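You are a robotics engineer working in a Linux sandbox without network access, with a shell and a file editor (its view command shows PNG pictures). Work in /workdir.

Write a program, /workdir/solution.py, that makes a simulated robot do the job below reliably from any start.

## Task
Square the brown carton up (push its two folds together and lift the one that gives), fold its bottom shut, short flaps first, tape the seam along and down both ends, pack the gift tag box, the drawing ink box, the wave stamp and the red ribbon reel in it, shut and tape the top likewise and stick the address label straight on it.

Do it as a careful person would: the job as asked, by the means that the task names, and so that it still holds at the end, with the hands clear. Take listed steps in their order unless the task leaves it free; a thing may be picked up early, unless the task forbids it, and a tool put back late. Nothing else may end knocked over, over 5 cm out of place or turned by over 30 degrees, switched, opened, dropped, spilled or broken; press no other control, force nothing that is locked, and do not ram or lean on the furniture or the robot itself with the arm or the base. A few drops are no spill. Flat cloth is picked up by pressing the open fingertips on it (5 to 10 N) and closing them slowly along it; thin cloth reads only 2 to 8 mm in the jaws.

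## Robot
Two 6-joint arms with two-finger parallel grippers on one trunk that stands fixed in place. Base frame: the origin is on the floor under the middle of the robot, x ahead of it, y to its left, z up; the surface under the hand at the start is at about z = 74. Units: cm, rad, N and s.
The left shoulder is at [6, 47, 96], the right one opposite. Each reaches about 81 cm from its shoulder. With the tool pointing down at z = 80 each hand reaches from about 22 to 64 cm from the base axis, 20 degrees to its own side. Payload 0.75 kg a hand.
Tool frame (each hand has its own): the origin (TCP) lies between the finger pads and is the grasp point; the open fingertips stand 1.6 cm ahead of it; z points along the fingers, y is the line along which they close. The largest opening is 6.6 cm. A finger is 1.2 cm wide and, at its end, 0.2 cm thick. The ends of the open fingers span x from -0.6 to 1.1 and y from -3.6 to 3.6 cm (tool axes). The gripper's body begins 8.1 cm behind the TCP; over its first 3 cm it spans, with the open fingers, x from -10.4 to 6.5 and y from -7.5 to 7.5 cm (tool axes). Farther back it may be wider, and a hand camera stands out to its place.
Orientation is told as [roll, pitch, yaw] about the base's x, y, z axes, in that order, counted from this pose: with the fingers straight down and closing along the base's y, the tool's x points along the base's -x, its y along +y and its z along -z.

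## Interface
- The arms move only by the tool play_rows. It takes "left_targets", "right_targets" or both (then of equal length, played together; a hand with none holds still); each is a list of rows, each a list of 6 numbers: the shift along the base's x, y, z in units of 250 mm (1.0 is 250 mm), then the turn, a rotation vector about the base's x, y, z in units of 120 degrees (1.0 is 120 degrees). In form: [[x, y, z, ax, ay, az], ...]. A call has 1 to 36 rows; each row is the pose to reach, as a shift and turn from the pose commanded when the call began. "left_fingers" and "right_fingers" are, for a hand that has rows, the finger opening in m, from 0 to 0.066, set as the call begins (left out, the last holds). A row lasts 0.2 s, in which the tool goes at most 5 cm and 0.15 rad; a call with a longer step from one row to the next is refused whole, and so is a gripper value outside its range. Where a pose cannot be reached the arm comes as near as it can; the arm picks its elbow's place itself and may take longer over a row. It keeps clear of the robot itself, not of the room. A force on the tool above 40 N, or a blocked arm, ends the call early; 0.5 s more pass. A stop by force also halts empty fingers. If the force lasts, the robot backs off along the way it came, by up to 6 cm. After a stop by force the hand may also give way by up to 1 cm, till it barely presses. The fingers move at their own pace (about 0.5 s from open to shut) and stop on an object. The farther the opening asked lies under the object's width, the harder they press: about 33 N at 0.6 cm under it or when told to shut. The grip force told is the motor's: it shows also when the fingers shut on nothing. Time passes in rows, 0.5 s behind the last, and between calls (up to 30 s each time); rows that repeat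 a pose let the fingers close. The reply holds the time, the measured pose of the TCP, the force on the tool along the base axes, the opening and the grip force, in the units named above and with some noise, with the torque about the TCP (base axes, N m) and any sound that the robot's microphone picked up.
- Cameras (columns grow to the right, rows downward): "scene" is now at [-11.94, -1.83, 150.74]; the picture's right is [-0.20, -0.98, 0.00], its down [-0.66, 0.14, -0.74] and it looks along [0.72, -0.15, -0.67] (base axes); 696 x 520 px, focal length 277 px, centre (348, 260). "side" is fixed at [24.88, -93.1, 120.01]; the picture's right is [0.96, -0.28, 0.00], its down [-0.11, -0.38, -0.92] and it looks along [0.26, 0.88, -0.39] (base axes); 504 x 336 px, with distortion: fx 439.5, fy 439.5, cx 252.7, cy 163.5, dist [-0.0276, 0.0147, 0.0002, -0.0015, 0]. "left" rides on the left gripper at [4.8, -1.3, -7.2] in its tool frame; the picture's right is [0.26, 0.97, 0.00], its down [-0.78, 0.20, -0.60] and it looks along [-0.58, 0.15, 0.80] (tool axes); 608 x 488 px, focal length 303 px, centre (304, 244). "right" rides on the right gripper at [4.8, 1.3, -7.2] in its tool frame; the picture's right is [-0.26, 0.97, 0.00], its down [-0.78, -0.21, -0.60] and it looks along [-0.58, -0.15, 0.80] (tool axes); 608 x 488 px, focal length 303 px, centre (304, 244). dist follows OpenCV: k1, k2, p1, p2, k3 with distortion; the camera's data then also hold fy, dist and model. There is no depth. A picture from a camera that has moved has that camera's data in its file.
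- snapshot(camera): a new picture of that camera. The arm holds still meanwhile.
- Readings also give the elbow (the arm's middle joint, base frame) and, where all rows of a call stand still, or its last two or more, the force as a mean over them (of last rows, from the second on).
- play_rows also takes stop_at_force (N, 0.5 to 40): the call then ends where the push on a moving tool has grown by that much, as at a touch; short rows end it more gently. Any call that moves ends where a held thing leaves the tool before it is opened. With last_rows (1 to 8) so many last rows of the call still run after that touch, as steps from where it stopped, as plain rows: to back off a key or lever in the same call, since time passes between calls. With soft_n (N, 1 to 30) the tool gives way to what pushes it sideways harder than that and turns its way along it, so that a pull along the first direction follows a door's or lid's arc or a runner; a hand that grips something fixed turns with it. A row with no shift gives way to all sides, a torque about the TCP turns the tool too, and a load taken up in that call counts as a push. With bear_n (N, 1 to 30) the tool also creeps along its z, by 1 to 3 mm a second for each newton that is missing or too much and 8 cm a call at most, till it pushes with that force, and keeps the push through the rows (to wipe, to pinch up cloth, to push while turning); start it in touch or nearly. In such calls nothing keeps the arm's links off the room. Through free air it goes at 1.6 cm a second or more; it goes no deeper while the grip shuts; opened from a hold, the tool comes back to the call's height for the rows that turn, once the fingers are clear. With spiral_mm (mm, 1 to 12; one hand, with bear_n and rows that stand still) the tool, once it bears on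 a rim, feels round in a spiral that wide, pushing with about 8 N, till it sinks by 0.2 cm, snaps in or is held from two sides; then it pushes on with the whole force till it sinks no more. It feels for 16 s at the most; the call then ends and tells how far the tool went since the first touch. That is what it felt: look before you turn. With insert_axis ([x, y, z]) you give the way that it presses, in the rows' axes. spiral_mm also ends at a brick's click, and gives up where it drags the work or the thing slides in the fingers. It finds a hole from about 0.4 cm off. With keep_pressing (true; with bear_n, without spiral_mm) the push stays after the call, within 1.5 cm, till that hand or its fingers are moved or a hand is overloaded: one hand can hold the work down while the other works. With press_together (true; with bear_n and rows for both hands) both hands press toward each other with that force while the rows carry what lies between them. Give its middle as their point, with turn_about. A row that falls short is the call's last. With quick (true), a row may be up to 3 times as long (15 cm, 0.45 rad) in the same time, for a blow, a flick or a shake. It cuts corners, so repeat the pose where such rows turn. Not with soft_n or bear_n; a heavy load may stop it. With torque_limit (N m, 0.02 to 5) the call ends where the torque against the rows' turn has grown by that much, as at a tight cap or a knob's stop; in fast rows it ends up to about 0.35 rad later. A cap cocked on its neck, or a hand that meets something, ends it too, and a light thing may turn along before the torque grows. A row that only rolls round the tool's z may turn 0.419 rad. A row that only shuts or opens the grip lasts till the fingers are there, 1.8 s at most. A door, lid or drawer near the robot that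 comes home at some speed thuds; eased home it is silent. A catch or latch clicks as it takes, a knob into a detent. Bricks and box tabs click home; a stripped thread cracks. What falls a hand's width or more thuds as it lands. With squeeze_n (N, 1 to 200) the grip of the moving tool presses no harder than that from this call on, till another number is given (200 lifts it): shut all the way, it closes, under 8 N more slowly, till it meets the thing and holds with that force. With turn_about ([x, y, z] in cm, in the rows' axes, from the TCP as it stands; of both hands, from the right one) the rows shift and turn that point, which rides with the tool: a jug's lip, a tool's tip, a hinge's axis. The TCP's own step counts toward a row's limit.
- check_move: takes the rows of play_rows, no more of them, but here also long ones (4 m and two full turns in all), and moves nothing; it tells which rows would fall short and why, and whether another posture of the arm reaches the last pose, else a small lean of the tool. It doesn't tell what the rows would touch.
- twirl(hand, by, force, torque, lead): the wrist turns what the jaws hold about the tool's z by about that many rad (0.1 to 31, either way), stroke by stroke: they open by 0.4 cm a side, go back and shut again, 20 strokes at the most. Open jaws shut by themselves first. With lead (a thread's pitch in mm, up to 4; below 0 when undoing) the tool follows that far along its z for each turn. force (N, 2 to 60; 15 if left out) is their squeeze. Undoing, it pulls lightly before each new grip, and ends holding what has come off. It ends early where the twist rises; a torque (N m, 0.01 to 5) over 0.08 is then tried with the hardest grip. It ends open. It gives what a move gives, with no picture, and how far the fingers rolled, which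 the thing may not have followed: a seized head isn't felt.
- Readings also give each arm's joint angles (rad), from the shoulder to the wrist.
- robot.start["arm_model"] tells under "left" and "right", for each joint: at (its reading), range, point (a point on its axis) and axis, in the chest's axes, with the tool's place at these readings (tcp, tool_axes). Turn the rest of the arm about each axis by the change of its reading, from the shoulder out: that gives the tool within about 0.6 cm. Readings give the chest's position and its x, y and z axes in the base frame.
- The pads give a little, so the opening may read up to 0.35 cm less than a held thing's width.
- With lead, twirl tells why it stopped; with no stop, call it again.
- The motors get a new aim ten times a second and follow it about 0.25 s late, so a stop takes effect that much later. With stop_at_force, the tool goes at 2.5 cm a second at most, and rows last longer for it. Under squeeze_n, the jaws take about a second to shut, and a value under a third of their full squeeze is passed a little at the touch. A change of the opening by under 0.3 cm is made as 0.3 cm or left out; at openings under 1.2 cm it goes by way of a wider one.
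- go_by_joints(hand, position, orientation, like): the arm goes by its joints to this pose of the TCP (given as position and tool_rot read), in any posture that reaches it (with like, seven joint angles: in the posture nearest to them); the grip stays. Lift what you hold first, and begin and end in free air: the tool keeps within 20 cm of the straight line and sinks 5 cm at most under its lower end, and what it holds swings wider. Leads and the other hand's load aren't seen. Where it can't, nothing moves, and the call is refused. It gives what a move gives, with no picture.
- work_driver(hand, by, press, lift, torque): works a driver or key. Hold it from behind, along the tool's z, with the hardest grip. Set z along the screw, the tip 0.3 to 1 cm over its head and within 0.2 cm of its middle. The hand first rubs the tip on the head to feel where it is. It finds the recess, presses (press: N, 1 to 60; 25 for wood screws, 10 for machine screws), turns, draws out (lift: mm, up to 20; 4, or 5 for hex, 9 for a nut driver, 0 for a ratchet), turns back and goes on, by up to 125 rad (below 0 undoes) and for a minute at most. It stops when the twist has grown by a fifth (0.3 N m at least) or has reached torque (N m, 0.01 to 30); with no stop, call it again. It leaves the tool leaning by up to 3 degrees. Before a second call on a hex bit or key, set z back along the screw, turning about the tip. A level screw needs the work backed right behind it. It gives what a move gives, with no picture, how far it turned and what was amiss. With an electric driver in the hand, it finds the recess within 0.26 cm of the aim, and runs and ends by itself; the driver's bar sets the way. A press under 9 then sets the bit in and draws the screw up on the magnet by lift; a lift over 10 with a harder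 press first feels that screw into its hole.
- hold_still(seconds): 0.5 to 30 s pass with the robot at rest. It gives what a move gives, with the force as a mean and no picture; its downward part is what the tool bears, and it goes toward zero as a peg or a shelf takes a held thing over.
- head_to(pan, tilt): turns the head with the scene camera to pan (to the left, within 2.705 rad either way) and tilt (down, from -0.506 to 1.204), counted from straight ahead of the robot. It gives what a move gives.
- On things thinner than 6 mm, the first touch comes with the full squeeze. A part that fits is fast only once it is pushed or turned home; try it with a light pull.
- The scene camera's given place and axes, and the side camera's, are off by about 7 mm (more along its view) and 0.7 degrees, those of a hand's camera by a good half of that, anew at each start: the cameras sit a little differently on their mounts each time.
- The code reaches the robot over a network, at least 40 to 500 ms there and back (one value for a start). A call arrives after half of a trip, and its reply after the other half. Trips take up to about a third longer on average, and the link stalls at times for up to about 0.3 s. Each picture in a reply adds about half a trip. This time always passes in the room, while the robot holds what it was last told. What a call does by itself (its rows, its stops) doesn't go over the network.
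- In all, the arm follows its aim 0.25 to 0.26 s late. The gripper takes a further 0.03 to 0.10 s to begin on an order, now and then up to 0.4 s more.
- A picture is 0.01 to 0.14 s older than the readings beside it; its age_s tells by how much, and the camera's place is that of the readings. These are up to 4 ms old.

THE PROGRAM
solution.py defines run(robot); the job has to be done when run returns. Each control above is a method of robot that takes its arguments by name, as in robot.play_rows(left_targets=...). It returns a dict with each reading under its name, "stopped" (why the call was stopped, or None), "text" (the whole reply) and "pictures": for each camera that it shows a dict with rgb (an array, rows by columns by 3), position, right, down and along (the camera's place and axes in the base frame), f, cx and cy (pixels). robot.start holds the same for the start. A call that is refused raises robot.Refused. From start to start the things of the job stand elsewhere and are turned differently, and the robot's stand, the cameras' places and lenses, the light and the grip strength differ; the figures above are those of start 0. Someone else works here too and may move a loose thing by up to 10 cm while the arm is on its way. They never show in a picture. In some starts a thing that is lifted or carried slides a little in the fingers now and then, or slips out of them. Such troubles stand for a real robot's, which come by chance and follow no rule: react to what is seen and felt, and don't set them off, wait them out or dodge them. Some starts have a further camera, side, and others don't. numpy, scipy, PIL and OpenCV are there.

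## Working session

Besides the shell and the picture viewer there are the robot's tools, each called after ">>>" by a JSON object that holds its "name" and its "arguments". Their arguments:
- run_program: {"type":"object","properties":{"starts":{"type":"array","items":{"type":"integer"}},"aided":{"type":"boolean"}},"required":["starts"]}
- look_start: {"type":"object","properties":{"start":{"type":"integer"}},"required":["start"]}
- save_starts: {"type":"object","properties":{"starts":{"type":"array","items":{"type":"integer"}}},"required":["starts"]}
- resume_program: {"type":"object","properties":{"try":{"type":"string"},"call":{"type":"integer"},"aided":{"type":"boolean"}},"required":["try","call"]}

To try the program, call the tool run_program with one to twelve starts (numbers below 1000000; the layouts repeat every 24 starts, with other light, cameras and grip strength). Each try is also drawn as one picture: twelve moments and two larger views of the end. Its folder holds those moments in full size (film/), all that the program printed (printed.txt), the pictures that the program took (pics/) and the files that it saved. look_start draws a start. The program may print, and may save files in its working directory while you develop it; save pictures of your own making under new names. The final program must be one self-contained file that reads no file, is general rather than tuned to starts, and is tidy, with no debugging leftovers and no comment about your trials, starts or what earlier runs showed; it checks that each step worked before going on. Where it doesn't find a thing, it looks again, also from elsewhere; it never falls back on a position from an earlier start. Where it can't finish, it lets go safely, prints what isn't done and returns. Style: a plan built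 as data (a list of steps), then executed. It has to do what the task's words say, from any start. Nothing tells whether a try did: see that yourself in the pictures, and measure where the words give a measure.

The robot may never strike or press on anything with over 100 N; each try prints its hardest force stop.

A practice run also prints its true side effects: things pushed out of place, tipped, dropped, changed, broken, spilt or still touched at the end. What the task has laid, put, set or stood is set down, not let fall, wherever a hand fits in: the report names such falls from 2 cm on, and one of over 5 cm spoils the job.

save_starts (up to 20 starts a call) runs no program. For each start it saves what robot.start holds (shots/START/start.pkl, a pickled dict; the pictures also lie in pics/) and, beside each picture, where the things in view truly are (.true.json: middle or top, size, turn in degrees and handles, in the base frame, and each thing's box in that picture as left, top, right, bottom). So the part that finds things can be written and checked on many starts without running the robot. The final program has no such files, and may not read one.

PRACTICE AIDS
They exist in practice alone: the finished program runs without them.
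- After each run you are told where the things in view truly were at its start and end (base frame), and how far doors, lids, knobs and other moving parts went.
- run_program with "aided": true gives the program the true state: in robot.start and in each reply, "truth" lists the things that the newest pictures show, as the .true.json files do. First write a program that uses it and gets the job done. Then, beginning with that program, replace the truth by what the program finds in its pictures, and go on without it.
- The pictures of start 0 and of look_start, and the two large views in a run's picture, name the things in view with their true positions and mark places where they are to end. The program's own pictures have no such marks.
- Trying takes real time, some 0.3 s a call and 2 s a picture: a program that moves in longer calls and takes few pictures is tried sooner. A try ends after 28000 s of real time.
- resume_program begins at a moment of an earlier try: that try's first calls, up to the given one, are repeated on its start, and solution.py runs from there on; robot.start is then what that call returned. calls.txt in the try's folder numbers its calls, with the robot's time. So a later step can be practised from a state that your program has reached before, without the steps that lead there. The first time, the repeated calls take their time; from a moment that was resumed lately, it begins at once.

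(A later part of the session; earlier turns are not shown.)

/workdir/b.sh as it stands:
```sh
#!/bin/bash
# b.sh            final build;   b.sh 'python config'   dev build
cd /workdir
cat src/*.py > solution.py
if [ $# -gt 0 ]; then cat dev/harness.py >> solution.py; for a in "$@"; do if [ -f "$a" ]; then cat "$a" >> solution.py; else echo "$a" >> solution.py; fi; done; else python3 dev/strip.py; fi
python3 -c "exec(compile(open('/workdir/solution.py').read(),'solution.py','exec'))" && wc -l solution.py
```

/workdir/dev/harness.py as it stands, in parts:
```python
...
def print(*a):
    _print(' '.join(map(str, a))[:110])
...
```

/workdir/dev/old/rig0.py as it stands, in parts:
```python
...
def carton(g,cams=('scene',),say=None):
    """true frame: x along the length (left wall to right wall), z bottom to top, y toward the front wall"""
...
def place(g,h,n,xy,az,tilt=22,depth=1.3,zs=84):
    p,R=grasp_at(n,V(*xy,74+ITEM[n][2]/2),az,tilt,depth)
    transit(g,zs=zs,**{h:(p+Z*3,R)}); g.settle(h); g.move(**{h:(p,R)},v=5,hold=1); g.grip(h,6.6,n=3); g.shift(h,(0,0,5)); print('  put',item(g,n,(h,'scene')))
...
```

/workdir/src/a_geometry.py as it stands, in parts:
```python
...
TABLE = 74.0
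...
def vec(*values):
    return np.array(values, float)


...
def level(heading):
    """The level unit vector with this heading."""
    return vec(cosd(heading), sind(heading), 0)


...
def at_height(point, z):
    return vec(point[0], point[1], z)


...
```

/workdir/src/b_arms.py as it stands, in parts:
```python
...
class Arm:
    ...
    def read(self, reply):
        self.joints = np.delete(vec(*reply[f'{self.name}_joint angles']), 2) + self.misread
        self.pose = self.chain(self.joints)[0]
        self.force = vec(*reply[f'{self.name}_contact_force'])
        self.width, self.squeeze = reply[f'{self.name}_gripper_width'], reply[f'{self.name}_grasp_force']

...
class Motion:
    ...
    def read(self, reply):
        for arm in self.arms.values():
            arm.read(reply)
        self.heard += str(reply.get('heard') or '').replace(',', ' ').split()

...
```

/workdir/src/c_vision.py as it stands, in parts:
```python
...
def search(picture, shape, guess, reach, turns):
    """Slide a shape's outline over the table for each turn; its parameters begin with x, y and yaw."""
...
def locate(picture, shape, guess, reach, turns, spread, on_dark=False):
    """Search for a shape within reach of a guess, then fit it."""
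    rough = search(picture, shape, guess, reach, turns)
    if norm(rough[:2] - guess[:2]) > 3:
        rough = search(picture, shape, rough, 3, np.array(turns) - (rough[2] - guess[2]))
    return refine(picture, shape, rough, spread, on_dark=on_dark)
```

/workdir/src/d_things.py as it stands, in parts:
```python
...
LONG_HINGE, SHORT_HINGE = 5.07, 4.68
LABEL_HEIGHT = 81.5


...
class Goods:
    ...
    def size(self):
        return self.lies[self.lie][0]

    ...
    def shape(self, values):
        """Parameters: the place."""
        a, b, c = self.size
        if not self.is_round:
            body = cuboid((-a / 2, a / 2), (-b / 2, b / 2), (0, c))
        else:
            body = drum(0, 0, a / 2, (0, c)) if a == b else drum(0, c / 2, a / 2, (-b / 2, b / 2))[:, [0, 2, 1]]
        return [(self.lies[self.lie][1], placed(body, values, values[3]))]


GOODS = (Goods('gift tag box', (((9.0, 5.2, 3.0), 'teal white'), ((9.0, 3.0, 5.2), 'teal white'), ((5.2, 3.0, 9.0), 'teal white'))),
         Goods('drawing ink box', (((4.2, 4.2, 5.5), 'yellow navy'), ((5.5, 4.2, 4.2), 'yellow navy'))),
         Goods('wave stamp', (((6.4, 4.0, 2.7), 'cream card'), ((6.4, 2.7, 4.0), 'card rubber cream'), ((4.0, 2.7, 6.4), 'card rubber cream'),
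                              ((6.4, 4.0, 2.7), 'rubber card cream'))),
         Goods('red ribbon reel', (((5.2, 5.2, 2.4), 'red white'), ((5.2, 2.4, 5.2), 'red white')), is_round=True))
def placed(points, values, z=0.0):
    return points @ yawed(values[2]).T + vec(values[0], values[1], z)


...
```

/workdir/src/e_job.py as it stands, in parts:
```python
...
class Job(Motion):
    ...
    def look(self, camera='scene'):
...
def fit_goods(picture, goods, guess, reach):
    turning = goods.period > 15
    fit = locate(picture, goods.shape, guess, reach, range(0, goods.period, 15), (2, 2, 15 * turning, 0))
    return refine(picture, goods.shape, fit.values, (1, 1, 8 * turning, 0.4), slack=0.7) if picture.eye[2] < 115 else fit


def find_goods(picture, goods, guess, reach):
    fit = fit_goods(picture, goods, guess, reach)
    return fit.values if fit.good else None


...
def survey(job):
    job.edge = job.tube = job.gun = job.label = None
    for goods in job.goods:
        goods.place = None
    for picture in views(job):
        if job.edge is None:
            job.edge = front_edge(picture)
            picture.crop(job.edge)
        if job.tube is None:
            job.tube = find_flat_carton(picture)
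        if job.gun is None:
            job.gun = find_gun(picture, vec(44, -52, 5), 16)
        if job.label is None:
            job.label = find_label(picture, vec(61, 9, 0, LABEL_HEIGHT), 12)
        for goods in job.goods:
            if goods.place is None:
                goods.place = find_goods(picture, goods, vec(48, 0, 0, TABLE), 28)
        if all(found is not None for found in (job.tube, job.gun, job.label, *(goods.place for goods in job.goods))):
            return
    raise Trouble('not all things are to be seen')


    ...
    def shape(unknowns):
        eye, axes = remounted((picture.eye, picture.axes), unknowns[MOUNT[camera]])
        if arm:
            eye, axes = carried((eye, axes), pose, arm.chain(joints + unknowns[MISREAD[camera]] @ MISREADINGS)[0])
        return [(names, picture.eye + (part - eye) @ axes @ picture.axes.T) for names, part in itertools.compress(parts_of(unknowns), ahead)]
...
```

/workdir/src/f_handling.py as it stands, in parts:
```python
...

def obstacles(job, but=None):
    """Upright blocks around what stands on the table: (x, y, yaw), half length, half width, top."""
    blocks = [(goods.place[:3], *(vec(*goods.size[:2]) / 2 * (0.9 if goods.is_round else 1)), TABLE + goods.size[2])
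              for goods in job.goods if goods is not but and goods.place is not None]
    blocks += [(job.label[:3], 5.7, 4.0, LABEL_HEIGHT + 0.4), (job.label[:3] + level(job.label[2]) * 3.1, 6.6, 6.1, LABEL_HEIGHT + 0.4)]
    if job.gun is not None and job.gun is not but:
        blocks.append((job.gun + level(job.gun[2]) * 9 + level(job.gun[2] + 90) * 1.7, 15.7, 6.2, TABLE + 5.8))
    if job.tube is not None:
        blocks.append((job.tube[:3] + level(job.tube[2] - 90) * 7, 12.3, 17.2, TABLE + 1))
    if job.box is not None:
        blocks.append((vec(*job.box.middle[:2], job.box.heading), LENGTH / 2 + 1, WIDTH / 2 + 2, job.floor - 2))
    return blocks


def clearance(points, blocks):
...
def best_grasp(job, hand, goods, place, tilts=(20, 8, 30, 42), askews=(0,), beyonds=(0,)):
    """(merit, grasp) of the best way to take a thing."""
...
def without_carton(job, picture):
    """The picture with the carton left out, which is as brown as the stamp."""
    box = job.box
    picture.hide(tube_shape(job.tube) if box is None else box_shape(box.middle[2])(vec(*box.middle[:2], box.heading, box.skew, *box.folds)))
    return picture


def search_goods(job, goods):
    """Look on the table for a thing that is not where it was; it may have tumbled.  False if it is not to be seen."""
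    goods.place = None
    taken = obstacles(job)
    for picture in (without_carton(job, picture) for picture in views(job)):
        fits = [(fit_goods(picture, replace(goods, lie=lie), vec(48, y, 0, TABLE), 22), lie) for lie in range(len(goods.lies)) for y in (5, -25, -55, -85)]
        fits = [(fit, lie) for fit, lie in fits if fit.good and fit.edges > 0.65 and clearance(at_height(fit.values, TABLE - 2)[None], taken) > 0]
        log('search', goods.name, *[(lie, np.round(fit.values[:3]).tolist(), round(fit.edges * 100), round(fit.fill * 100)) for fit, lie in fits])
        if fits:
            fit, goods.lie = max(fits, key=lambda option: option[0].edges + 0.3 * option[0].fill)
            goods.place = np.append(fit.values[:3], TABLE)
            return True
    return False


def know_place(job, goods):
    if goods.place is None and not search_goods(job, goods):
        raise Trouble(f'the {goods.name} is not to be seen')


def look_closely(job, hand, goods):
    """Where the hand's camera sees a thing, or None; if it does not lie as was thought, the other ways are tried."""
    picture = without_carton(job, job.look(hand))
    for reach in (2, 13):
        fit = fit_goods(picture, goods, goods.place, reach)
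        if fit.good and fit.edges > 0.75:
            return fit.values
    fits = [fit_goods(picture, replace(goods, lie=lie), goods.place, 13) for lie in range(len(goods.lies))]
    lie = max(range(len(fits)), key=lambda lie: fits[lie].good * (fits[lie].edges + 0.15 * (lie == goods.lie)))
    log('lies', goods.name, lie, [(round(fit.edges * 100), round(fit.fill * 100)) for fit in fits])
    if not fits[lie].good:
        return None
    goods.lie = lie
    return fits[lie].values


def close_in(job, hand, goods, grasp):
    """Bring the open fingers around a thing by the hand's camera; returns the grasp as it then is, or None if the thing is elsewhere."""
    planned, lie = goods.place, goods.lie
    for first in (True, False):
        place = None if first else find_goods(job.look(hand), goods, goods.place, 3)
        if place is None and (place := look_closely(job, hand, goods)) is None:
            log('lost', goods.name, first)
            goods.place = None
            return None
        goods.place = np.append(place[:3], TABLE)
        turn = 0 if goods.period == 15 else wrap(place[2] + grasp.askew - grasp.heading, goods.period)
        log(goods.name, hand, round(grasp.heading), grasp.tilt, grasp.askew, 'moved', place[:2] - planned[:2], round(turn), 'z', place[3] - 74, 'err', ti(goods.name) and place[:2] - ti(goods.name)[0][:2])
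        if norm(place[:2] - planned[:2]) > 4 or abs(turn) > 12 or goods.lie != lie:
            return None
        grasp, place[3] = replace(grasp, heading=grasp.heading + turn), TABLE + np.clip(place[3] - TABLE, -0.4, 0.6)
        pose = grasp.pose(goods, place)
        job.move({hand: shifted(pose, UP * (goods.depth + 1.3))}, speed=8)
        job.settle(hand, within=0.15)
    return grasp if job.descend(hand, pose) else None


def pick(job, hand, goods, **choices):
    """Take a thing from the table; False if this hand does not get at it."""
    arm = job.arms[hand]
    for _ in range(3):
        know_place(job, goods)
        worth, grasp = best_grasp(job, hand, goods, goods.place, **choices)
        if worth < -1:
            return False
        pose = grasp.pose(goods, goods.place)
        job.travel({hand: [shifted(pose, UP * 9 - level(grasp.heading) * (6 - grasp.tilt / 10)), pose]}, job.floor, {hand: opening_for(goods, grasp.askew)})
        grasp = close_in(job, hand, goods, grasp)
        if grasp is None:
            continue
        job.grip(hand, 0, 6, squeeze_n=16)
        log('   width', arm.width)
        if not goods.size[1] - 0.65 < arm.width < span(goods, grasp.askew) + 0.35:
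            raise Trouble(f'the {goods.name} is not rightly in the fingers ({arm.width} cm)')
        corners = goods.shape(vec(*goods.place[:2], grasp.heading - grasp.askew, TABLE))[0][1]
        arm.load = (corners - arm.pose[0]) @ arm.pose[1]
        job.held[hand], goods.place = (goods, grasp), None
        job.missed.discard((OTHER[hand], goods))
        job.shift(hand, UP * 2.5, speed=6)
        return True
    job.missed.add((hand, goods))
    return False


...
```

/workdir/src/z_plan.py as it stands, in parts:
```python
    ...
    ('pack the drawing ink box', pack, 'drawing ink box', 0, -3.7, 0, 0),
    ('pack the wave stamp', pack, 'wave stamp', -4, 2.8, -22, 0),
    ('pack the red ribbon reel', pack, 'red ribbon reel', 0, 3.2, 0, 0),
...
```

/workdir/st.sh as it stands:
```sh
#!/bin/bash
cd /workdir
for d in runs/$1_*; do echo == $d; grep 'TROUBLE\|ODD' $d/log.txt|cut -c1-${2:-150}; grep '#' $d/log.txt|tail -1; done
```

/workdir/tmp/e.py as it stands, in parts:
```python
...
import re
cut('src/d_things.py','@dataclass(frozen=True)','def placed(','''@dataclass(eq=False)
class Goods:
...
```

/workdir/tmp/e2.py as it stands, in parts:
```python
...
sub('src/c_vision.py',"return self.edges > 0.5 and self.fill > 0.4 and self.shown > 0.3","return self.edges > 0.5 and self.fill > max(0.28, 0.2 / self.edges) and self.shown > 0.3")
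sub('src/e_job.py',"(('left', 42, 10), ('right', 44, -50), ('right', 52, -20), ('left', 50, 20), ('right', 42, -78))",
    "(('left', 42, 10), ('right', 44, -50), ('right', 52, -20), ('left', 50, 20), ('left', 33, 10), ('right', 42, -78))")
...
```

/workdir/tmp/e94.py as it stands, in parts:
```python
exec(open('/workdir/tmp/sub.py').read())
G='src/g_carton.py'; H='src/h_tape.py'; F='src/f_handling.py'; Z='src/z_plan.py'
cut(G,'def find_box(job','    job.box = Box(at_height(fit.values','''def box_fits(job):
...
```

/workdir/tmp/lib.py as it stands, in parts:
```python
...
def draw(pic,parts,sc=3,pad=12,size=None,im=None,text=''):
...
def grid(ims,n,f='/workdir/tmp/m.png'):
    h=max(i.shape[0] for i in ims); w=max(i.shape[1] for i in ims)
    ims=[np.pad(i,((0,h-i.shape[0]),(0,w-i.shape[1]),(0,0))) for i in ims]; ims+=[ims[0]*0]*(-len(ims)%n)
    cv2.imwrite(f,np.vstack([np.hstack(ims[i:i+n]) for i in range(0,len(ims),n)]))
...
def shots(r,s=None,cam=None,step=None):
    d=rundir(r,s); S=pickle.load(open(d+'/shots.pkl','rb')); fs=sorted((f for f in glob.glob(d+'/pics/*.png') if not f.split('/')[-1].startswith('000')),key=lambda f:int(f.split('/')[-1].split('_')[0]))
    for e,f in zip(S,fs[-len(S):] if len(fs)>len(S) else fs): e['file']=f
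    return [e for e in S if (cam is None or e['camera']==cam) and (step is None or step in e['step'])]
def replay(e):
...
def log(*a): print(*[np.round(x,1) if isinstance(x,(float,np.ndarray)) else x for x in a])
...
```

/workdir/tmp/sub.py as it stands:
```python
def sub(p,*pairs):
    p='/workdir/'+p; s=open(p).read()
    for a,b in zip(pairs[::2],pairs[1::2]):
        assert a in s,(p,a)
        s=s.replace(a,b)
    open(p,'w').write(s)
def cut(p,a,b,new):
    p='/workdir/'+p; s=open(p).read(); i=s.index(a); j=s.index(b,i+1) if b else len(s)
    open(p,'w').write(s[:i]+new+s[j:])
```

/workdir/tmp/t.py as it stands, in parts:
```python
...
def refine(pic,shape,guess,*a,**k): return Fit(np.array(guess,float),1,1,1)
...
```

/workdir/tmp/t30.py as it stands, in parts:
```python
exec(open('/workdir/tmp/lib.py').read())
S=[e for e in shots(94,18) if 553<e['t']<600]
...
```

```bash
cd /workdir; ./st.sh 095 130 | grep -v '^==' | grep -v 'check the label'; grep -n 'stamp\|TROUBLE' runs/095_start140/log.txt | cut -c1-140 | head -14; cat > tmp/t31.py <<'E'
exec(open('/workdir/tmp/lib.py').read())
S=shots(95,140); t0=[float(l.split()[0]) for l in open('/workdir/runs/095_start140/log.txt') if 'TROUBLE' in l][0]
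ims=[]
for e in [e for e in S if e['t']>t0][:9]:
    job,pic=replay(e)
    g=job.goods[2]
    if 'wave stamp' in e['truth'] and len(ims)<4 and (e['camera']!='scene' or not ims):
        ims.append(draw(pic,g.shape(vec(51.3,-13.9,-94,75.05)),size=300,pad=25,text=e['camera']))
grid(ims,4)
E
python3 tmp/t31.py; sed -n 1,140p src/c_vision.py
```

```text
58 TROUBLE in move the tape gun aside : stopped in row 2 (right hand): the held thing left the tool; the commanded pose is now the
151 TROUBLE in move the near goods aside : stopped in row 2 (right hand): the held thing left the tool; the commanded pose is now 
1265 TROUBLE in tape the top : stopped in row 4 (right hand): the held thing left the tool; the commanded pose is now the measured
389 TROUBLE in move the other goods aside : stopped in row 8 (right hand): the held thing left the tool; the commanded pose is now
436 TROUBLE in move the other goods aside : the wave stamp is not to be seen ['move_aside:1368', 'know_place:1170']
478 TROUBLE in move the other goods aside : the wave stamp is not to be seen ['move_aside:1368', 'know_place:1170']
520 TROUBLE in move the other goods aside : the wave stamp is not to be seen ['move_aside:1368', 'know_place:1170']
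588 TROUBLE in move the other goods aside : the wave stamp is not to be seen ['move_aside:1370', 'move_one:1355', 'pick:1214']
113 #75 lay the flat carton out
35:334 wave stamp left -1 20 0 moved [0.1 -0.1] -3 z -0.3 err [0.6 0.2]
36:336 wave stamp left -4 20 0 moved [0. -0.1] 0 z -0.1 err [0.5 0.2]
38:368 wave stamp right 125 20 0 moved [-0.5 0.8] -1 z -0.3 err [0.3 0.7]
39:371 wave stamp right 125 20 0 moved [-0.3 0.6] 0 z -0.2 err [0.4 0.5]
42:389 TROUBLE in move the other goods aside : stopped in row 8 (right hand): the held thing left the tool; the commanded pose is now the me
43:397 search wave stamp
44:401 search wave stamp
45:401 search wave stamp
46:406 search wave stamp
47:406 search wave stamp
48:413 search wave stamp
49:413 search wave stamp
50:420 search wave stamp
51:420 search wave stamp

# ---------------------------------------------------------------- pictures

# Hues as (log red/green, log blue/green), counted from the hue of the table top.
HUES = {'card': (0.26, -0.30), 'cream': (0.12, -0.17), 'tape': (0.48, -0.85), 'yellow': (0.24, -1.15),
        'teal': (-0.70, 0.06), 'blue': (-0.48, 0.46), 'navy': (-0.20, 0.52), 'red': (1.10, 0.05), 'rubber': (0.73, -0.35)}


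def ramp(values, low, high):
    return np.clip((values - low) / (high - low), 0, 1)


def sample(image, pixels):
    pixels = pixels.astype(np.float32)
    return cv2.remap(image, pixels[..., 0], pixels[..., 1], cv2.INTER_LINEAR, borderMode=cv2.BORDER_CONSTANT)


class Picture:
    """One picture, its camera's place, and how much each pixel looks like each paint."""

    def __init__(self, raw, known_table=None):
        self.eye = vec(*raw['position'])
        self.axes = Rotation.from_matrix(np.column_stack([raw['right'], raw['down'], raw['along']])).as_matrix()
        self.focal, self.centre = raw['f'], vec(raw['cx'], raw['cy'])
        self.rgb = cv2.GaussianBlur(np.asarray(raw['rgb'], np.float32), (0, 0), 0.6)
        logs = np.log(self.rgb + 8)
        hue = np.dstack([logs[..., 0] - logs[..., 1], logs[..., 2] - logs[..., 1]])
        self.table = self._table_colour(hue) or known_table or (-0.055, -0.04, 160.0)
        self.hue = hue - np.float32(self.table[:2])
        self.light = self.rgb.max(2) / self.table[2]
        pale = np.linalg.norm(self.hue - np.float32([0.05, 0]), axis=2) < 0.17
        self.clear = 1 - ((self.light < 0.5) & pale | (self.light < 0.14)).astype(np.float32)
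        self.paints = {}

    def _table_colour(self, hue):
        rows, cols = np.mgrid[0:hue.shape[0]:3, 0:hue.shape[1]:3].reshape(2, -1)
        x, y, _ = self.onto(np.column_stack([cols, rows]), TABLE).T
        hues, green = hue[rows, cols], self.rgb[rows, cols, 1]
        keep = (abs(x - 51) < 17) & (abs(y + 40) < 56) & (green > 70) & (abs(hues - [-0.06, -0.045]).max(1) < 0.11)
        if keep.sum() < 300:
            return None
        hues, green = hues[keep], green[keep]
        middle = np.median(hues, 0)
        for radius in (0.05, 0.035, 0.03):
            near = np.linalg.norm(hues - middle, axis=1) < max(radius, np.linalg.norm(hues - middle, axis=1).min() + 0.01)
            middle = np.median(hues[near], 0)
        return float(middle[0]), float(middle[1]), float(np.percentile(green[near], 80))

    def hidden_only_by(self, parts):
        """Take dark places outside these convex parts for shadows, not for the robot."""
        self.clear = np.maximum(self.clear, 1 - stencil([self.project(part) for part in parts], self.clear.shape))

    def hide(self, parts):
        """Leave out where these parts of a shape are seen; those behind the camera are passed over."""
        outlines = [self.project(part) for _, part in parts if ((part - self.eye) @ self.axes[:, 2]).max() > 2]
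        self.clear *= 1 - stencil(outlines, self.clear.shape)
        self.paints = {}

    def crop(self, edge):
        """Leave out the table's edge and all that is seen in front of it."""
        rows, cols = np.indices(self.clear.shape).reshape(2, -1)
        self.clear *= (self.onto(np.column_stack([cols, rows]), TABLE)[:, 0] > edge + 1).reshape(self.clear.shape)
        self.paints = {}

    def project(self, points):
        local = (points - self.eye) @ self.axes
        return local[..., :2] / np.maximum(local[..., 2:], 0.5) * self.focal + self.centre

    def onto(self, pixels, z):
        """Where the rays through these pixels meet a level plane."""
        rays = np.column_stack([(pixels - self.centre) / self.focal, np.ones(len(pixels))]) @ self.axes.T
        return self.eye + rays * ((z - self.eye[2]) / np.minimum(rays[:, 2:], -1e-3))

    def paint(self, names):
        """From 0 to 1 for each pixel: does it bear one of these paints?"""
        if names == 'robot':
            return ramp(self.light, 0.5, 0.27)
        if names not in self.paints:
            self.paints[names] = (np.max([self._likeness(name) for name in names.split()], 0) * self.clear).astype(np.float32)
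        return self.paints[names]

    def _likeness(self, name):
        red, blue = self.hue[..., 0], self.hue[..., 1]
        if name == 'white':
            bright = np.maximum(ramp(self.light, 1.12, 1.3), ramp(red, 0.025, 0.06) * ramp(self.light, 0.55, 0.75))
            return bright * (abs(red - 0.06) < 0.16) * (abs(blue - 0.02) < 0.1)
        if name == 'table':
            return ramp(np.hypot(red, blue), 0.07, 0.035) * (self.light < 1.25)
        size = math.hypot(*HUES[name])
        a, b = vec(*HUES[name]) / size
        along, across = (red * a + blue * b) / size, abs(red * b - blue * a)
        likeness = ramp(along, 0.15, 0.85) * ramp(across - 0.22 * along * size, 0.09, 0.04)
        if name == 'tape':
            likeness *= ramp(along, 0.55, 0.7)
        if name == 'cream':
            likeness *= ramp(self.light, 0.95, 1.15) * ramp(along, 1.9, 1.5)
        return likeness

    def top_view(self, image, middle, reach, z, cell):
        """A square of a level plane as seen from above; rows run along x and columns along y."""
        steps = np.arange(-round(reach / cell), round(reach / cell) + 1) * cell
        x, y = np.meshgrid(middle[0] + steps, middle[1] + steps, indexing='ij')
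        return sample(image, self.project(np.dstack([x, y, np.full_like(x, z)])))


# A shape is a function from a vector of parameters to a list of (paints, corners of a convex part).
# The first of a part's paints is the one that tells it from other things.  A part without paints only hides others.

def stencil(outlines, size):
    mask = np.zeros(size, np.uint8)
    for outline in outlines:
        hull = cv2.convexHull(np.clip(outline * 16, -1e6, 1e6).astype(np.int32))
        cv2.fillConvexPoly(mask, hull, 1, shift=4)
    return mask


def search(picture, shape, guess, reach, turns):
    """Slide a shape's outline over the table for each turn; its parameters begin with x, y and yaw."""
    guess = np.array(guess, float)
    corners = np.vstack([part for _, part in shape(guess)])
    z = corners[:, 2].mean()
    radius = np.linalg.norm(picture.onto(picture.project(corners), z)[:, :2] - guess[:2], axis=1).max() * 1.15 + 2
    cell = float(np.clip(radius / 30, 0.25, 0.6))
    half = round(min(radius, 45) / cell)
    views = {}
    best = (-9.0, guess)
    for turn in turns:
        trial = guess + np.eye(len(guess))[2] * turn
        parts, score, area = shape(trial), 0, 0
        for names in {names for names, _ in parts}:
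            if names not in views:
                views[names] = [picture.top_view(image, guess, half * cell + reach, z, cell)
                                for image in (picture.paint(names), picture.paint(names.split()[0]), picture.clear)]
            like, key, clear = views[names]
            flat = [(picture.onto(picture.project(p), z)[:, :2] - guess[:2])[:, ::-1] / cell + half for n, p in parts if n == names]
            inside = stencil(flat, (2 * half + 1,) * 2).astype(np.float32)
            around = cv2.dilate(inside, np.ones((9, 9))) - inside
            score = score + cv2.matchTemplate(0.6 * like + 1.4 * key - 0.5 * clear - 0.2, inside, cv2.TM_CCORR)
            score = score - 0.6 * cv2.matchTemplate(like, around, cv2.TM_CCORR)
            area += inside.sum()
```

View /workdir/tmp/m.png

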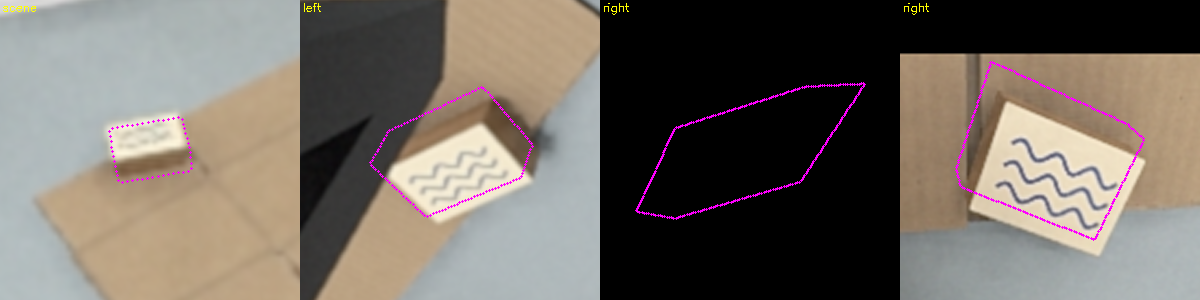

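```bash
cd /workdir; sed -n 141,290p src/c_vision.py; sed -n 36,48p runs/095_start140/log.txt | cut -c1-200; awk '$2>=368 && $2<=392' runs/095_start140/trace.txt | cut -c1-140
```

```text
        row, col = np.unravel_index(score.argmax(), score.shape)
        if score[row, col] / max(area, 1) > best[0]:
            trial[:2] += (vec(row, col) - (score.shape[0] - 1) / 2) * cell
            best = (score[row, col] / max(area, 1), trial)
    return best[1]


def outline_samples(picture, parts):
    """Points on the outline of each paint: two corner numbers, the share between them, the outward normal."""
    pixels = [picture.project(part) for _, part in parts]
    hulls = [cv2.convexHull(p.astype(np.float32), returnPoints=False)[:, 0] for p in pixels]
    sides = []
    for p, hull in zip(pixels, hulls):
        along = np.roll(p[hull], -1, 0) - p[hull]
        length = np.linalg.norm(along, axis=1) + 1e-9
        sides.append((length, along[:, ::-1] * [1, -1] / length[:, None]))
    spacing = max(1.2, sum(length.clip(0, 900).sum() for length, _ in sides) / (250 * len(parts) ** 0.5))
    samples, first = {}, 0
    for k, ((names, _), p, hull, (length, normals)) in enumerate(zip(parts, pixels, hulls, sides)):
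        counts = np.round(length.clip(0, 900) / spacing).astype(int)
        side = np.repeat(np.arange(len(hull)), counts)
        share = (np.arange(len(side)) - np.repeat(np.cumsum(counts) - counts, counts) + 0.5) / counts[side]
        a, b = hull[side], np.roll(hull, -1)[side]
        beyond = p[a] + (p[b] - p[a]) * share[:, None] + normals[side] * 0.7
        free = np.full(len(side), bool(names))
        for j, (other, _) in enumerate(parts):
            if j != k and other in (names, ''):
                free &= (np.einsum('sij,ij->si', beyond[:, None] - pixels[j][hulls[j]], sides[j][1]) > 0).any(1)
        samples.setdefault(names, []).append(np.column_stack([a + first, b + first, share, normals[side]])[free])
        first += len(p)
    return {names: np.vstack(rows) for names, rows in samples.items()}


def on_outline(pixels, rows):
    a, b = pixels[rows[:, 0].astype(int)], pixels[rows[:, 1].astype(int)]
    return a + (b - a) * rows[:, 2:3]


def edge_offsets(picture, names, points, normals, width, on_dark):
    """How far along each normal the paint ends (nan where it does not), and whether that place is in plain view."""
    steps = np.arange(-width - 2, width + 2.01, 0.5)
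    line = points[:, None] + normals[:, None] * steps[:, None]
    like, rgb, clear = (sample(image, line) for image in (picture.paint(names), picture.rgb, picture.clear))
    drop = like[:, :-8] - like[:, 8:]
    slope = np.linalg.norm(rgb[:, 3:-5] - rgb[:, 5:-3], axis=2)
    strength = slope * ramp(drop, 0.25, 0.7) * np.exp(-0.4 * (steps[4:-4] / width) ** 2)
    rows = np.arange(len(points))
    peak = strength[:, 1:-1].argmax(1) + 1
    before, top, after = (strength[rows, peak + k] for k in (-1, 0, 1))
    offset = steps[4:-4][peak] + 0.5 * np.clip((before - after) / np.minimum(2 * (before - 2 * top + after), -1e-6), -0.5, 0.5)
    found = (top > 2) & (drop[rows, peak] > 0.35)
    middle = len(steps) // 2
    shown = (clear[:, middle - 4] > 0.5) | (names == 'robot')
    if not on_dark:
        found &= clear[rows, peak + 8] > 0.5
        shown &= clear[:, middle + 4] > 0.5
    return np.where(found, offset, np.nan), shown


def band_offset(picture, paint, point, across, width):
    """How far across from a point the middle of a painted band lies; None unless it is seen in its full width."""
    steps = np.arange(-width / 2 - 4, width / 2 + 4, 0.1)
    like = sample(picture.paint(paint), picture.project(point + steps[:, None] * across)[None])[0]
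    for first, last in steps[np.flatnonzero(np.diff(np.r_[0, like[1:-1] > 0.5, 0]))].reshape(-1, 2):
        if abs(last - first - width) < 0.8:
            return (first + last) / 2 + 0.05
    return None


@dataclass
class Fit:
    values: np.ndarray
    edges: float
    fill: float
    shown: float

    @property
    def good(self):
        return self.edges > 0.5 and self.fill > max(0.28, 0.2 / self.edges) and self.shown > 0.3


def adjust(sights, guess, spread, slacks, on_dark=False):
    """Move outlines onto the edges in pictures.  sights: (picture, shape) pairs with common parameters.

    spread: how far each parameter may be from the guess; slacks: how far off the edges are looked for, round by round.
    Returns the parameters and, for each sight, the shares of its outline that lie on edges and in plain view.
    """
    guess, spread = np.array(guess, float), np.array(spread, float)
    units = np.diag(spread)[spread > 0]
    step = np.zeros(len(units))
    for slack in slacks:
        values, tables, shown = guess + step @ units, [], []
        for picture, shape in sights:
            table, plain = edge_table(picture, shape, values, units, slack, on_dark)
            tables.append(table)
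            shown.append(plain)
        table = np.vstack(tables)
        if len(table) < 8:
            return values, [(0.0, 0.0)] * len(sights)
        (offsets, fine, width), slopes = table[:, :3].T, table[:, 3:]
        change = np.zeros_like(step)
        for _ in range(6):
            weight = 1 / (1 + ((offsets - slopes @ change) / np.maximum(0.6 * fine, width * 0.35)) ** 2) ** 2 / (2 * fine) ** 2
            change = np.linalg.solve(slopes.T * weight @ slopes + np.eye(len(step)), slopes.T * weight @ offsets - step)
        step = step + change
    hits = [(abs(table[:, 0] - table[:, 3:] @ change) < 1.2 * table[:, 1]).sum() for table in tables]
    return guess + step @ units, [(min(1.0, count / max(sum(plain), 8)), float(np.mean(plain))) for count, plain in zip(hits, shown)]


def edge_table(picture, shape, values, units, slack, on_dark):
    """For each point of an outline with an edge near it: the edge's offset, its sharpness and the width searched, in pixels,
    then how the point moves with each parameter.  Also, for all points, whether they are in plain view."""
    parts = shape(values)
    if not parts:
        return np.zeros((0, 3 + len(units))), [False]
    scale = picture.focal / norm(parts[0][1].mean(0) - picture.eye)
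    fine = max(1.0, 0.12 * scale)
    width = round(max(2 * fine, slack * scale))
    pixels, *nudged = (picture.project(np.vstack([part for _, part in shape(values + 1e-3 * unit)])) for unit in [0, *units])
    found, shown = [np.zeros((0, 6))], [False]
    for names, rows in outline_samples(picture, parts).items():
        if len(rows):
            offset, plain = edge_offsets(picture, names, on_outline(pixels, rows), rows[:, 3:], width, on_dark)
            found.append(np.column_stack([rows, offset])[np.isfinite(offset)])
            shown += list(plain)
    rows = np.vstack(found)
    slopes = [(on_outline(moved - pixels, rows) * rows[:, 3:5]).sum(1) * 1e3 for moved in nudged]
    return np.column_stack([rows[:, 5], np.full((len(rows), 2), (fine, width)), *slopes]), shown


def refine(picture, shape, guess, spread, slack=1.5, on_dark=False):
    """Fit one shape to one picture."""
    values, [(edges, shown)] = adjust([(picture, shape)], guess, spread, slack * vec(1, 1, 0.6, 0.4, 0.25, 0.15), on_dark)
    parts, like, area = shape(values), 0.0, 1e-6
    for names in {names for names, _ in parts if names}:
        inside = stencil([picture.project(p) for n, p in parts if n == names], picture.clear.shape)
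        like += (picture.paint(names) * inside).sum()
        area += (np.maximum(picture.clear, names == 'robot') * inside).sum()
    return Fit(values, edges, float(like / area), shown)


def locate(picture, shape, guess, reach, turns, spread, on_dark=False):
    """Search for a shape within reach of a guess, then fit it."""
    rough = search(picture, shape, guess, reach, turns)
    if norm(rough[:2] - guess[:2]) > 3:
        rough = search(picture, shape, rough, 3, np.array(turns) - (rough[2] - guess[2]))
    return refine(picture, shape, rough, spread, on_dark=on_dark)
336 wave stamp left -4 20 0 moved [0. -0.1] 0 z -0.1 err [0.5 0.2]
348 width 3.9
368 wave stamp right 125 20 0 moved [-0.5 0.8] -1 z -0.3 err [0.3 0.7]
371 wave stamp right 125 20 0 moved [-0.3 0.6] 0 z -0.2 err [0.4 0.5]
383 width 3.9
389 STOP stopped in row 8 (right hand): the held thing left the tool; the commanded pose is now the measured one
389 TROUBLE in move the other goods aside : stopped in row 8 (right hand): the held thing left the tool; the commanded pose is now the measured one ['move_aside:1370', 'move_one:1356', 'set_down:1344'
397 search wave stamp
401 search wave stamp
401 search wave stamp
406 search wave stamp
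406 search wave stamp
413 search wave stamp
238 368 move_one>pick>travel R [41.2 -2.4 85.5] d[-0.5 0.3 0.2] F[-5 -5 -0] w6.05
240 370 pick>close_in>move R [38.4 1.6 79.2] d[-0.1 0 0.2] F[-5 -6 0] w6.05
241 371 close_in>settle>stay R [38.4 1.6 79.2] d[-0 0.1 0.1] F[-4 -6 2] w6.05
243 373 pick>close_in>move R [38.5 1.5 79.3] d[-0.1 0.3 -0 ] F[1 1 1] w6.05
244 374 close_in>settle>stay R [38.5 1.5 79.3] d[-0.1 -0.3 -0.8] F[5 5 -2] w6.05
245 375 close_in>settle>stay R [38.5 1.5 79.3] d[-0.1 -0.1 -0.1] F[-2 -2 -2] w6.05
246 376 close_in>settle>stay R [38.5 1.5 79.3] d[0.1 0.1 0.4] F[-4 -4 1] w6.05
247 377 close_in>descend>move R [38.5 1.5 78.5] d[0.3 0.2 0.9] F[-3 -3 1] w6.05
248 378 close_in>descend>move R [38.5 1.5 77.8] d[0.3 0.1 0.3] F[-4 -5 2] w6.05
249 379 close_in>descend>move R [38.5 1.5 77 ] d[0.4 0.2 0.4] F[-2 -2 2] w6.05
250 380 close_in>descend>move R [38.5 1.5 76.2] d[0.4 0.2 0.4] F[-0 -1 2] w6.05
251 383 pick>grip>stay R [38.5 1.5 76.2] d[0.3 0.3 0.3] F[-2 -2 3] w3.91
252 385 pick>shift>move R [38.5 1.5 78.7] d[0 -0 -0.9] F[2 2 -4] w3.91
253 386 travel>lift>move R [38.5 1.5 85.6] d[0.2 -0 -0.7] F[0 1 -3] w3.91
254 389 set_down>put>travel R [56.8 -21.6 85.2] d[0 0 0] F[-0 0 0] w1.05
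255 391 attempt>recover>stay L [31 27 103] d[-0.2 0.2 -0 ] F[0 0 1] w5.92 R [56.8 -21.6 85.2] d[0.3 0.2 0.9] F[2 1 -3] w0.0
256 392 recover>lift>move L [31 27 103] d[-0.2 0.2 -0 ] F[-1 -1 1] w5.92 R [56.8 -21.6 86.6] d[0.4 0.2 0.8] F[1 1 -3] w0.0
```

```bash
cd /workdir; cat > tmp/slips.py <<'E'
import glob,re
for f in sorted(glob.glob('runs/0[6-9]*/log.txt')):
    try: T=open(f.replace('log.txt','trace.txt')).read().splitlines()
    except: continue
    for l in open(f):
        if 'TROUBLE' in l and ('left the tool' in l or 'slipped' in l):
            t=float(l.split()[0])
            pre=[x for x in T if float(x.split()[1])<=t]
            g=[x for x in pre if re.search(r'(pick|take_gun)>grip',x)]
            print(f[5:-8],t,l.split('TROUBLE in ')[1][:26],'since grip',t-float(g[-1].split()[1]) if g else None, pre[-1].split(' ',2)[2][:60])
E
python3 tmp/slips.py; ls -d runs/0[6-9]* | wc -l; ls -d runs/09* | wc -l; grep -c . runs/095_start133/log.txt; awk '$1>=150 && $1<=200' runs/095_start133/log.txt | cut -c1-130
```

```text
082_start19 337.0 move the other goods aside since grip 3.0 travel>lift>move R [42.9 1.8 84.3] d[0 0 0] F[2 1 0] w1.06
084_start1 91.0 move the near goods aside  since grip 10.0 put>travel>move R [36.6 -90.5 81.5] d[0 0 0] F[1 0 2] w1.56
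084_start10 929.0 check the bottom tape : st since grip 5.0 check_tape>tape_seam>travel R [52.3 -56.7 91.3] d[0 0 0] F[1
088_start12 584.0 tape the bottom : stopped  since grip 3.0 attempt>tape_seam>travel R [46.5 -63.3 86.2] d[0 0 0] F[-0 0
091_start11 77.0 move the tape gun aside :  since grip 6.0 lay_gun>travel>move R [47.2 -63.1 87.1] d[0 0 0] F[-3 2 1] w
091_start11 315.0 move the other goods aside since grip 4.0 travel>lift>move L [36.4 15.2 87.5] d[0 0 0] F[1 -0 0] w1.68
091_start11 1122.0 pack the gift tag box : st since grip 4.0 travel>lift>move R [38.4 -91.8 90.4] d[0 0 0] F[-0 -0 0] w0.
091_start19 900.0 pack the gift tag box : st since grip 6.0 put>travel>move R [53.8 -89.2 79.1] d[0 0 0] F[0 -1 1] w2.16
091_start20 1375.0 tape the top : stopped in  since grip 3.0 attempt>tape_seam>travel R [47.2 -63.6 86.2] d[0 0 0] F[1 -1
091_start20 1552.0 put the tape gun back : st since grip 145.0 return_gun>lay_gun>travel R [48.8 -48.9 92.1] d[0 0 0] F[0 0
091_start21 756.0 check the bottom tape : st since grip 4.0 check_tape>tape_seam>travel R [55.4 -57.3 90.1] d[0 0 0] F[0
091_start21 947.0 check the bottom tape : st since grip 3.0 travel>lift>move R [52.4 -62.9 86.1] d[0 0 0] F[-1 0 0] w0.0
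091_start9 1262.0 tape the top : stopped in  since grip 2.0 take_gun>shift>move R [47.6 -63.7 81.2] d[0 0 0] F[-2 1 -0] 
092_start18 575.0 tape the bottom : stopped  since grip 3.0 travel>lift>move R [47.2 -63.5 86 ] d[0 0 0] F[-1 -0 -2] w0.
092_start18 603.0 tape the bottom : stopped  since grip 3.0 travel>lift>move R [46.6 -66.1 85.9] d[0 0 0] F[2 0 1] w0.0
094_start18 553.0 tape the bottom : stopped  since grip 5.0 attempt>tape_seam>travel R [52.4 -53.8 93.7] d[0 0 0] F[-1 -
095_start130 58.0 move the tape gun aside :  since grip 3.0 travel>lift>move R [49.7 -54.5 87.7] d[0 0 0] F[1 -0 1] w0.0
095_start133 151.0 move the near goods aside  since grip 4.0 travel>lift>move R [36.2 15.1 86.7] d[0 0 0] F[-2 -3 0] w0.8
095_start135 1265.0 tape the top : stopped in  since grip 2.0 take_gun>shift>move R [46.6 -63.1 80.6] d[0 0 0] F[-1 1 0] w
095_start140 389.0 move the other goods aside since grip 6.0 set_down>put>travel R [56.8 -21.6 85.2] d[0 0 0] F[-0 0 0] w
154
64
540
151 STOP stopped in row 2 (right hand): the held thing left the tool; the commanded pose is now the measured one
151 TROUBLE in move the near goods aside : stopped in row 2 (right hand): the held thing left the tool; the commanded pose is now 
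161 search drawing ink box (1, [37.0, 14.0, 56.0], 88, 69)
168 drawing ink box right 56 42 0 moved [0.1 -0.1] 2 z 0.0 err [0.4 0.2]
174 drawing ink box right 58 42 0 moved [0.2 -0.2] 0 z 0.1 err [0.4 0.2]
185 width 4.2
```

```bash
cd /workdir; cat > tmp/ed.py <<'E'
exec(open('/workdir/tmp/sub.py').read())
sub('src/d_things.py', """        return [(self.lies[self.lie][1], placed(body, values, values[3]))]
""", '''        return [(self.lies[self.lie][1], placed(body, values, values[3]))]

    def shape_on_card(self, values):
        """What shows of it against card: only the top face, if its sides are as brown."""
        [(paints, body)] = self.shape(values)
        return [(paints.split()[0], body[body[:, 2] > values[3] + 1])] if 'card' in paints else [(paints, body)]
''')
sub('src/d_things.py', "LABEL_HEIGHT = 81.5\n", "LABEL_HEIGHT, ON_FLAT_CARTON = 81.5, TABLE + 1.1\n")
sub('src/e_job.py', """    turning = goods.period > 15
    fit = locate(picture, goods.shape, guess, reach, range(0, goods.period, 15), (2, 2, 15 * turning, 0))
    return refine(picture, goods.shape, fit.values,""", """    turning, shape = goods.period > 15, goods.shape_on_card if guess[3] == ON_FLAT_CARTON else goods.shape
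    fit = locate(picture, shape, guess, reach, range(0, goods.period, 15), (2, 2, 15 * turning, 0))
    return refine(picture, shape, fit.values,""")
sub('src/f_handling.py', """def obstacles(job, but=None):""", """def flat_block(tube):
    return tube[:3] + level(tube[2] - 90) * 7, 12.3, 17.2, TABLE + 1


def obstacles(job, but=None):""", "(0.9 if goods.is_round else 1)), TABLE + goods.size[2])", "(0.9 if goods.is_round else 1)), goods.place[3] + goods.size[2])",
"blocks.append((job.tube[:3] + level(job.tube[2] - 90) * 7, 12.3, 17.2, TABLE + 1))", "blocks.append(flat_block(job.tube))")
cut('src/f_handling.py', 'def search_goods(', 'def know_place(', '''def sightings(picture, goods, guesses):
    """(fit, lie) wherever a thing shows clearly near these guesses, whichever way up."""
    fits = [(fit_goods(picture, replace(goods, lie=lie), guess, 22), lie) for guess in guesses
            for lie, (_, paints) in enumerate(goods.lies) if guess[3] == TABLE or not paints.startswith('card')]
    return [(fit, lie) for fit, lie in fits if fit.good and fit.edges > 0.65]


def search_goods(job, goods):
    """Look for a thing that is not where it was; it may have tumbled, also onto the flat carton.  False if it is not to be seen."""
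    goods.place = None
    taken = obstacles(job)
    for picture in views(job):
        found = []
        if job.box is None:
            flat = flat_block(job.tube)
            found += [(fit, lie, ON_FLAT_CARTON) for fit, lie in sightings(picture, goods, [vec(*flat[0][:2], 0, ON_FLAT_CARTON)])
                      if clearance(at_height(fit.values, TABLE)[None], [flat]) < 0.5]
        found += [(fit, lie, TABLE) for fit, lie in sightings(without_carton(job, picture), goods, [vec(48, y, 0, TABLE) for y in (5, -25, -55, -85)])
                  if clearance(at_height(fit.values, TABLE - 2)[None], taken) > 0]
        log('search', goods.name, *[(lie, np.round(fit.values).tolist(), round(fit.edges * 100), round(fit.fill * 100)) for fit, lie, _ in found])
        if found:
            fit, goods.lie, ground = max(found, key=lambda option: option[0].edges + 0.3 * option[0].fill)
            goods.place = np.append(fit.values[:3], ground)
            return True
    return False


''')
sub('src/f_handling.py', "    picture = without_carton(job, job.look(hand))\n", "    picture = without_carton(job, job.look(hand)) if goods.place[3] == TABLE else job.look(hand)\n",
"    planned, lie = goods.place, goods.lie\n", "    planned, lie, ground = goods.place, goods.lie, goods.place[3]\n",
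"        goods.place = np.append(place[:3], TABLE)\n        turn", "        goods.place = np.append(place[:3], ground)\n        turn",
"TABLE + np.clip(place[3] - TABLE, -0.4, 0.6)", "ground + np.clip(place[3] - ground, -0.4, 0.6)",
"grasp.heading - grasp.askew, TABLE))[0][1]", "grasp.heading - grasp.askew, goods.place[3]))[0][1]")
E
python3 tmp/ed.py; grep -n "place\b.*TABLE\|TABLE.*place" src/*.py | cut -c1-170; cat > tmp/t31.py <<'E'
exec(open('/workdir/tmp/lib.py').read())
S=shots(95,140); t0=[float(l.split()[0]) for l in open('/workdir/runs/095_start140/log.txt') if 'TROUBLE' in l][0]
for e in [e for e in S if e['t']>t0][:8]:
    job,pic=replay(e); job.missed=set()
    def views(job): yield pic
    g=job.goods[2]; t=time.time(); print(e['camera'],end=' ')
    if search_goods(job,g):
        print('   ',g.place, best_grasp(job,'right',g,g.place), round(time.time()-t,1))
        if e['camera']!='scene':
            job,pic=replay(e); f=fit_goods(pic,g,g.place,2); print('   close',f)
E
python3 tmp/t31.py
```

```text
src/e_job.py:122:                goods.place = find_goods(picture, goods, vec(48, 0, 0, TABLE), 28)
src/f_handling.py:131:    picture = without_carton(job, job.look(hand)) if goods.place[3] == TABLE else job.look(hand)
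src/f_handling.py:212:    body = placed(cuboid(*(np.linspace(-size / 2, size / 2, 4) for size in goods.size[:2]), (-2,)), place, TABLE)
src/f_handling.py:225:    top = at_height(place, TABLE + goods.size[2] + 0.4) - unit(by) * 1.1 - unit(at_height(axes[:, 2], 0)) * 0.3
src/f_handling.py:259:    goods.place = None if place is None else np.append(place[:3], TABLE)
src/f_handling.py:276:            place = vec(x, y, outward + turn, TABLE)
scene search wave stamp (0, [52.0, -14.0, 88.0, 75.0], 100, 84)
    [ 51.72 -13.65  88.24  75.1 ] (np.float64(0.9535726925974755), Grasp(heading=np.float64(88.2409087173267), tilt=8, askew=0, beyond=0)) 0.5
left search wave stamp (0, [52.0, -13.0, 87.0, 75.0], 100, 89)
    [ 51.77 -13.36  87.34  75.1 ] (np.float64(0.9483191465758894), Grasp(heading=np.float64(87.34332504331405), tilt=8, askew=0, beyond=0)) 0.5
   close Fit(values=array([ 51.77, -13.36,  87.35,  75.25]), edges=1.0, fill=0.8848764896392822, shown=0.9565217391304348)
scene search wave stamp (0, [52.0, -14.0, 88.0, 75.0], 100, 85)
    [ 51.71 -13.64  88.37  75.1 ] (np.float64(0.9534406747306522), Grasp(heading=np.float64(88.37155097755385), tilt=8, askew=0, beyond=0)) 0.5
right search wave stamp
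scene search wave stamp (0, [52.0, -14.0, 88.0, 75.0], 100, 84)
    [ 51.71 -13.64  88.32  75.1 ] (np.float64(0.9534388026771581), Grasp(heading=np.float64(88.32217000248778), tilt=8, askew=0, beyond=0)) 0.5
right search wave stamp (0, [52.0, -13.0, 87.0, 75.0], 100, 79)
    [ 52.03 -13.29  86.91  75.1 ] (np.float64(0.9390658152286134), Grasp(heading=np.float64(86.90837909435777), tilt=8, askew=0, beyond=0)) 0.6
   close Fit(values=array([ 52.03, -13.29,  86.91,  74.74]), edges=1.0, fill=0.7939749360084534, shown=0.9949494949494949)
scene search wave stamp (0, [52.0, -14.0, 88.0, 75.0], 100, 80)
    [ 51.72 -13.65  88.33  75.1 ] (np.float64(0.9534789896206513), Grasp(heading=np.float64(88.33114458813242), tilt=8, askew=0, beyond=0)) 0.5
left search wave stamp (0, [52.0, -13.0, 87.0, 75.0], 95, 77)
    [ 51.83 -13.27  86.96  75.1 ] (np.float64(0.9454790199318042), Grasp(heading=np.float64(86.96344445149464), tilt=8, askew=0, beyond=0)) 0.5
   close Fit(values=array([ 51.83, -13.27,  86.97,  75.14]), edges=np.float64(0.9615384615384616), fill=0.7744501829147339, shown=0.5234899328859061)
```

```bash
cd /workdir; cat > tmp/ed.py <<'E'
exec(open('/workdir/tmp/sub.py').read())
sub('src/e_job.py', """            if goods.place is None:
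                goods.place = find_goods(picture, goods, vec(48, 0, 0, TABLE), 28)
""", """            if goods.place is None and (place := find_goods(picture, goods, vec(48, 0, 0, TABLE), 28)) is not None:
                goods.place = np.append(place[:3], TABLE)
""")
E
python3 tmp/ed.py; cat dev/strip.py; ./b.sh; sed -n 1,135p solution.py; python3 -m pyflakes solution.py 2>&1 | head
```

```text
import re,sys
out=[]
for line in open('/workdir/solution.py').read().split('\n'):
    if re.match(r'\s*(log|arms|tc|tg)\(', line): continue
    out.append(line)
s='\n'.join(out)
assert not re.search(r'(?<![\w.])(log|tc|tg|ti|arms)\(|SPY', s), re.findall(r'.*(?<![\w.])(?:log|tc|tg|ti|arms)\(.*', s)
open('/workdir/solution.py','w').write(s)
2613 solution.py
"""Square up, fold, tape, pack, shut and label a carton with two arms.

Lengths are in cm and forces in N.  Headings, tilts and flap angles are in degrees, joint angles in rad.
"""
import itertools
import math
import re
from dataclasses import dataclass, field, replace

import cv2
import numpy as np
from scipy.optimize import least_squares
from scipy.spatial.transform import Rotation

# ---------------------------------------------------------------- geometry

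UP = np.array([0.0, 0.0, 1.0])
NONE = np.zeros(3)
TABLE = 74.0
TOOL_DOWN = np.diag([-1.0, 1.0, -1.0])
TIP = 1.6


class Trouble(Exception):
    """A step did not go as planned."""


def vec(*values):
    return np.array(values, float)


def norm(v):
    return float(np.linalg.norm(v))


def unit(v):
    return v / norm(v)


def sind(degrees):
    return math.sin(math.radians(degrees))


def cosd(degrees):
    return math.cos(math.radians(degrees))


def tand(degrees):
    return math.tan(math.radians(degrees))


def wrap(degrees, period=360):
    return (degrees + period / 2) % period - period / 2


def level(heading):
    """The level unit vector with this heading."""
    return vec(cosd(heading), sind(heading), 0)


def heading_of(v):
    return math.degrees(math.atan2(v[1], v[0]))


def at_height(point, z):
    return vec(point[0], point[1], z)


def rot_y(a):
    c, s = math.cos(a), math.sin(a)
    return np.array([[c, 0, s], [0, 1.0, 0], [-s, 0, c]])


def rot_z(a):
    c, s = math.cos(a), math.sin(a)
    return np.array([[c, -s, 0], [s, c, 0], [0, 0, 1.0]])


def yawed(degrees):
    return rot_z(math.radians(degrees))


def exp_rot(v):
    return cv2.Rodrigues(np.asarray(v, float))[0]


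def log_rot(matrix):
    return Rotation.from_matrix(matrix).as_rotvec()


def roll_pitch_yaw(matrix):
    yaw = math.atan2(matrix[1, 0], matrix[0, 0])
    rest = rot_z(-yaw) @ matrix
    return [math.atan2(-rest[1, 2], rest[1, 1]), math.atan2(-rest[2, 0], rest[0, 0]), yaw]


def about(axis, degrees):
    return exp_rot(axis * math.radians(degrees))


def aim(heading, tilt, roll=0.0):
    """Tool axes that lean from straight down toward a heading, then roll about the fingers."""
    return yawed(heading) @ rot_y(math.radians(180 - tilt)) @ yawed(roll)


def tip_at(point, axes):
    """The tool pose that puts the fingertips at a point."""
    return point - axes[:, 2] * TIP, axes


def shifted(pose, shift):
    return pose[0] + shift, pose[1]


def gap(a, b):
    """The distance and the angle between two poses."""
    return norm(a[0] - b[0]), math.acos(np.clip((np.sum(a[1] * b[1]) - 1) / 2, -1, 1))


def between(a, b, count):
    """Evenly spaced poses after a, up to b."""
    turn = log_rot(b[1] @ a[1].T)
    return [(a[0] + (b[0] - a[0]) * i / count, exp_rot(turn * i / count) @ a[1]) for i in range(1, count + 1)]


def cuboid(xs, ys, zs):
    return np.array([[x, y, z] for x in xs for y in ys for z in zs], float)


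def drum(x, y, radius, zs, sides=20):
    return np.array([[x + radius * cosd(a), y + radius * sind(a), z] for a in np.arange(sides) * 360 / sides for z in zs])


# ---------------------------------------------------------------- the arms
python3.13: No module named pyflakes
```

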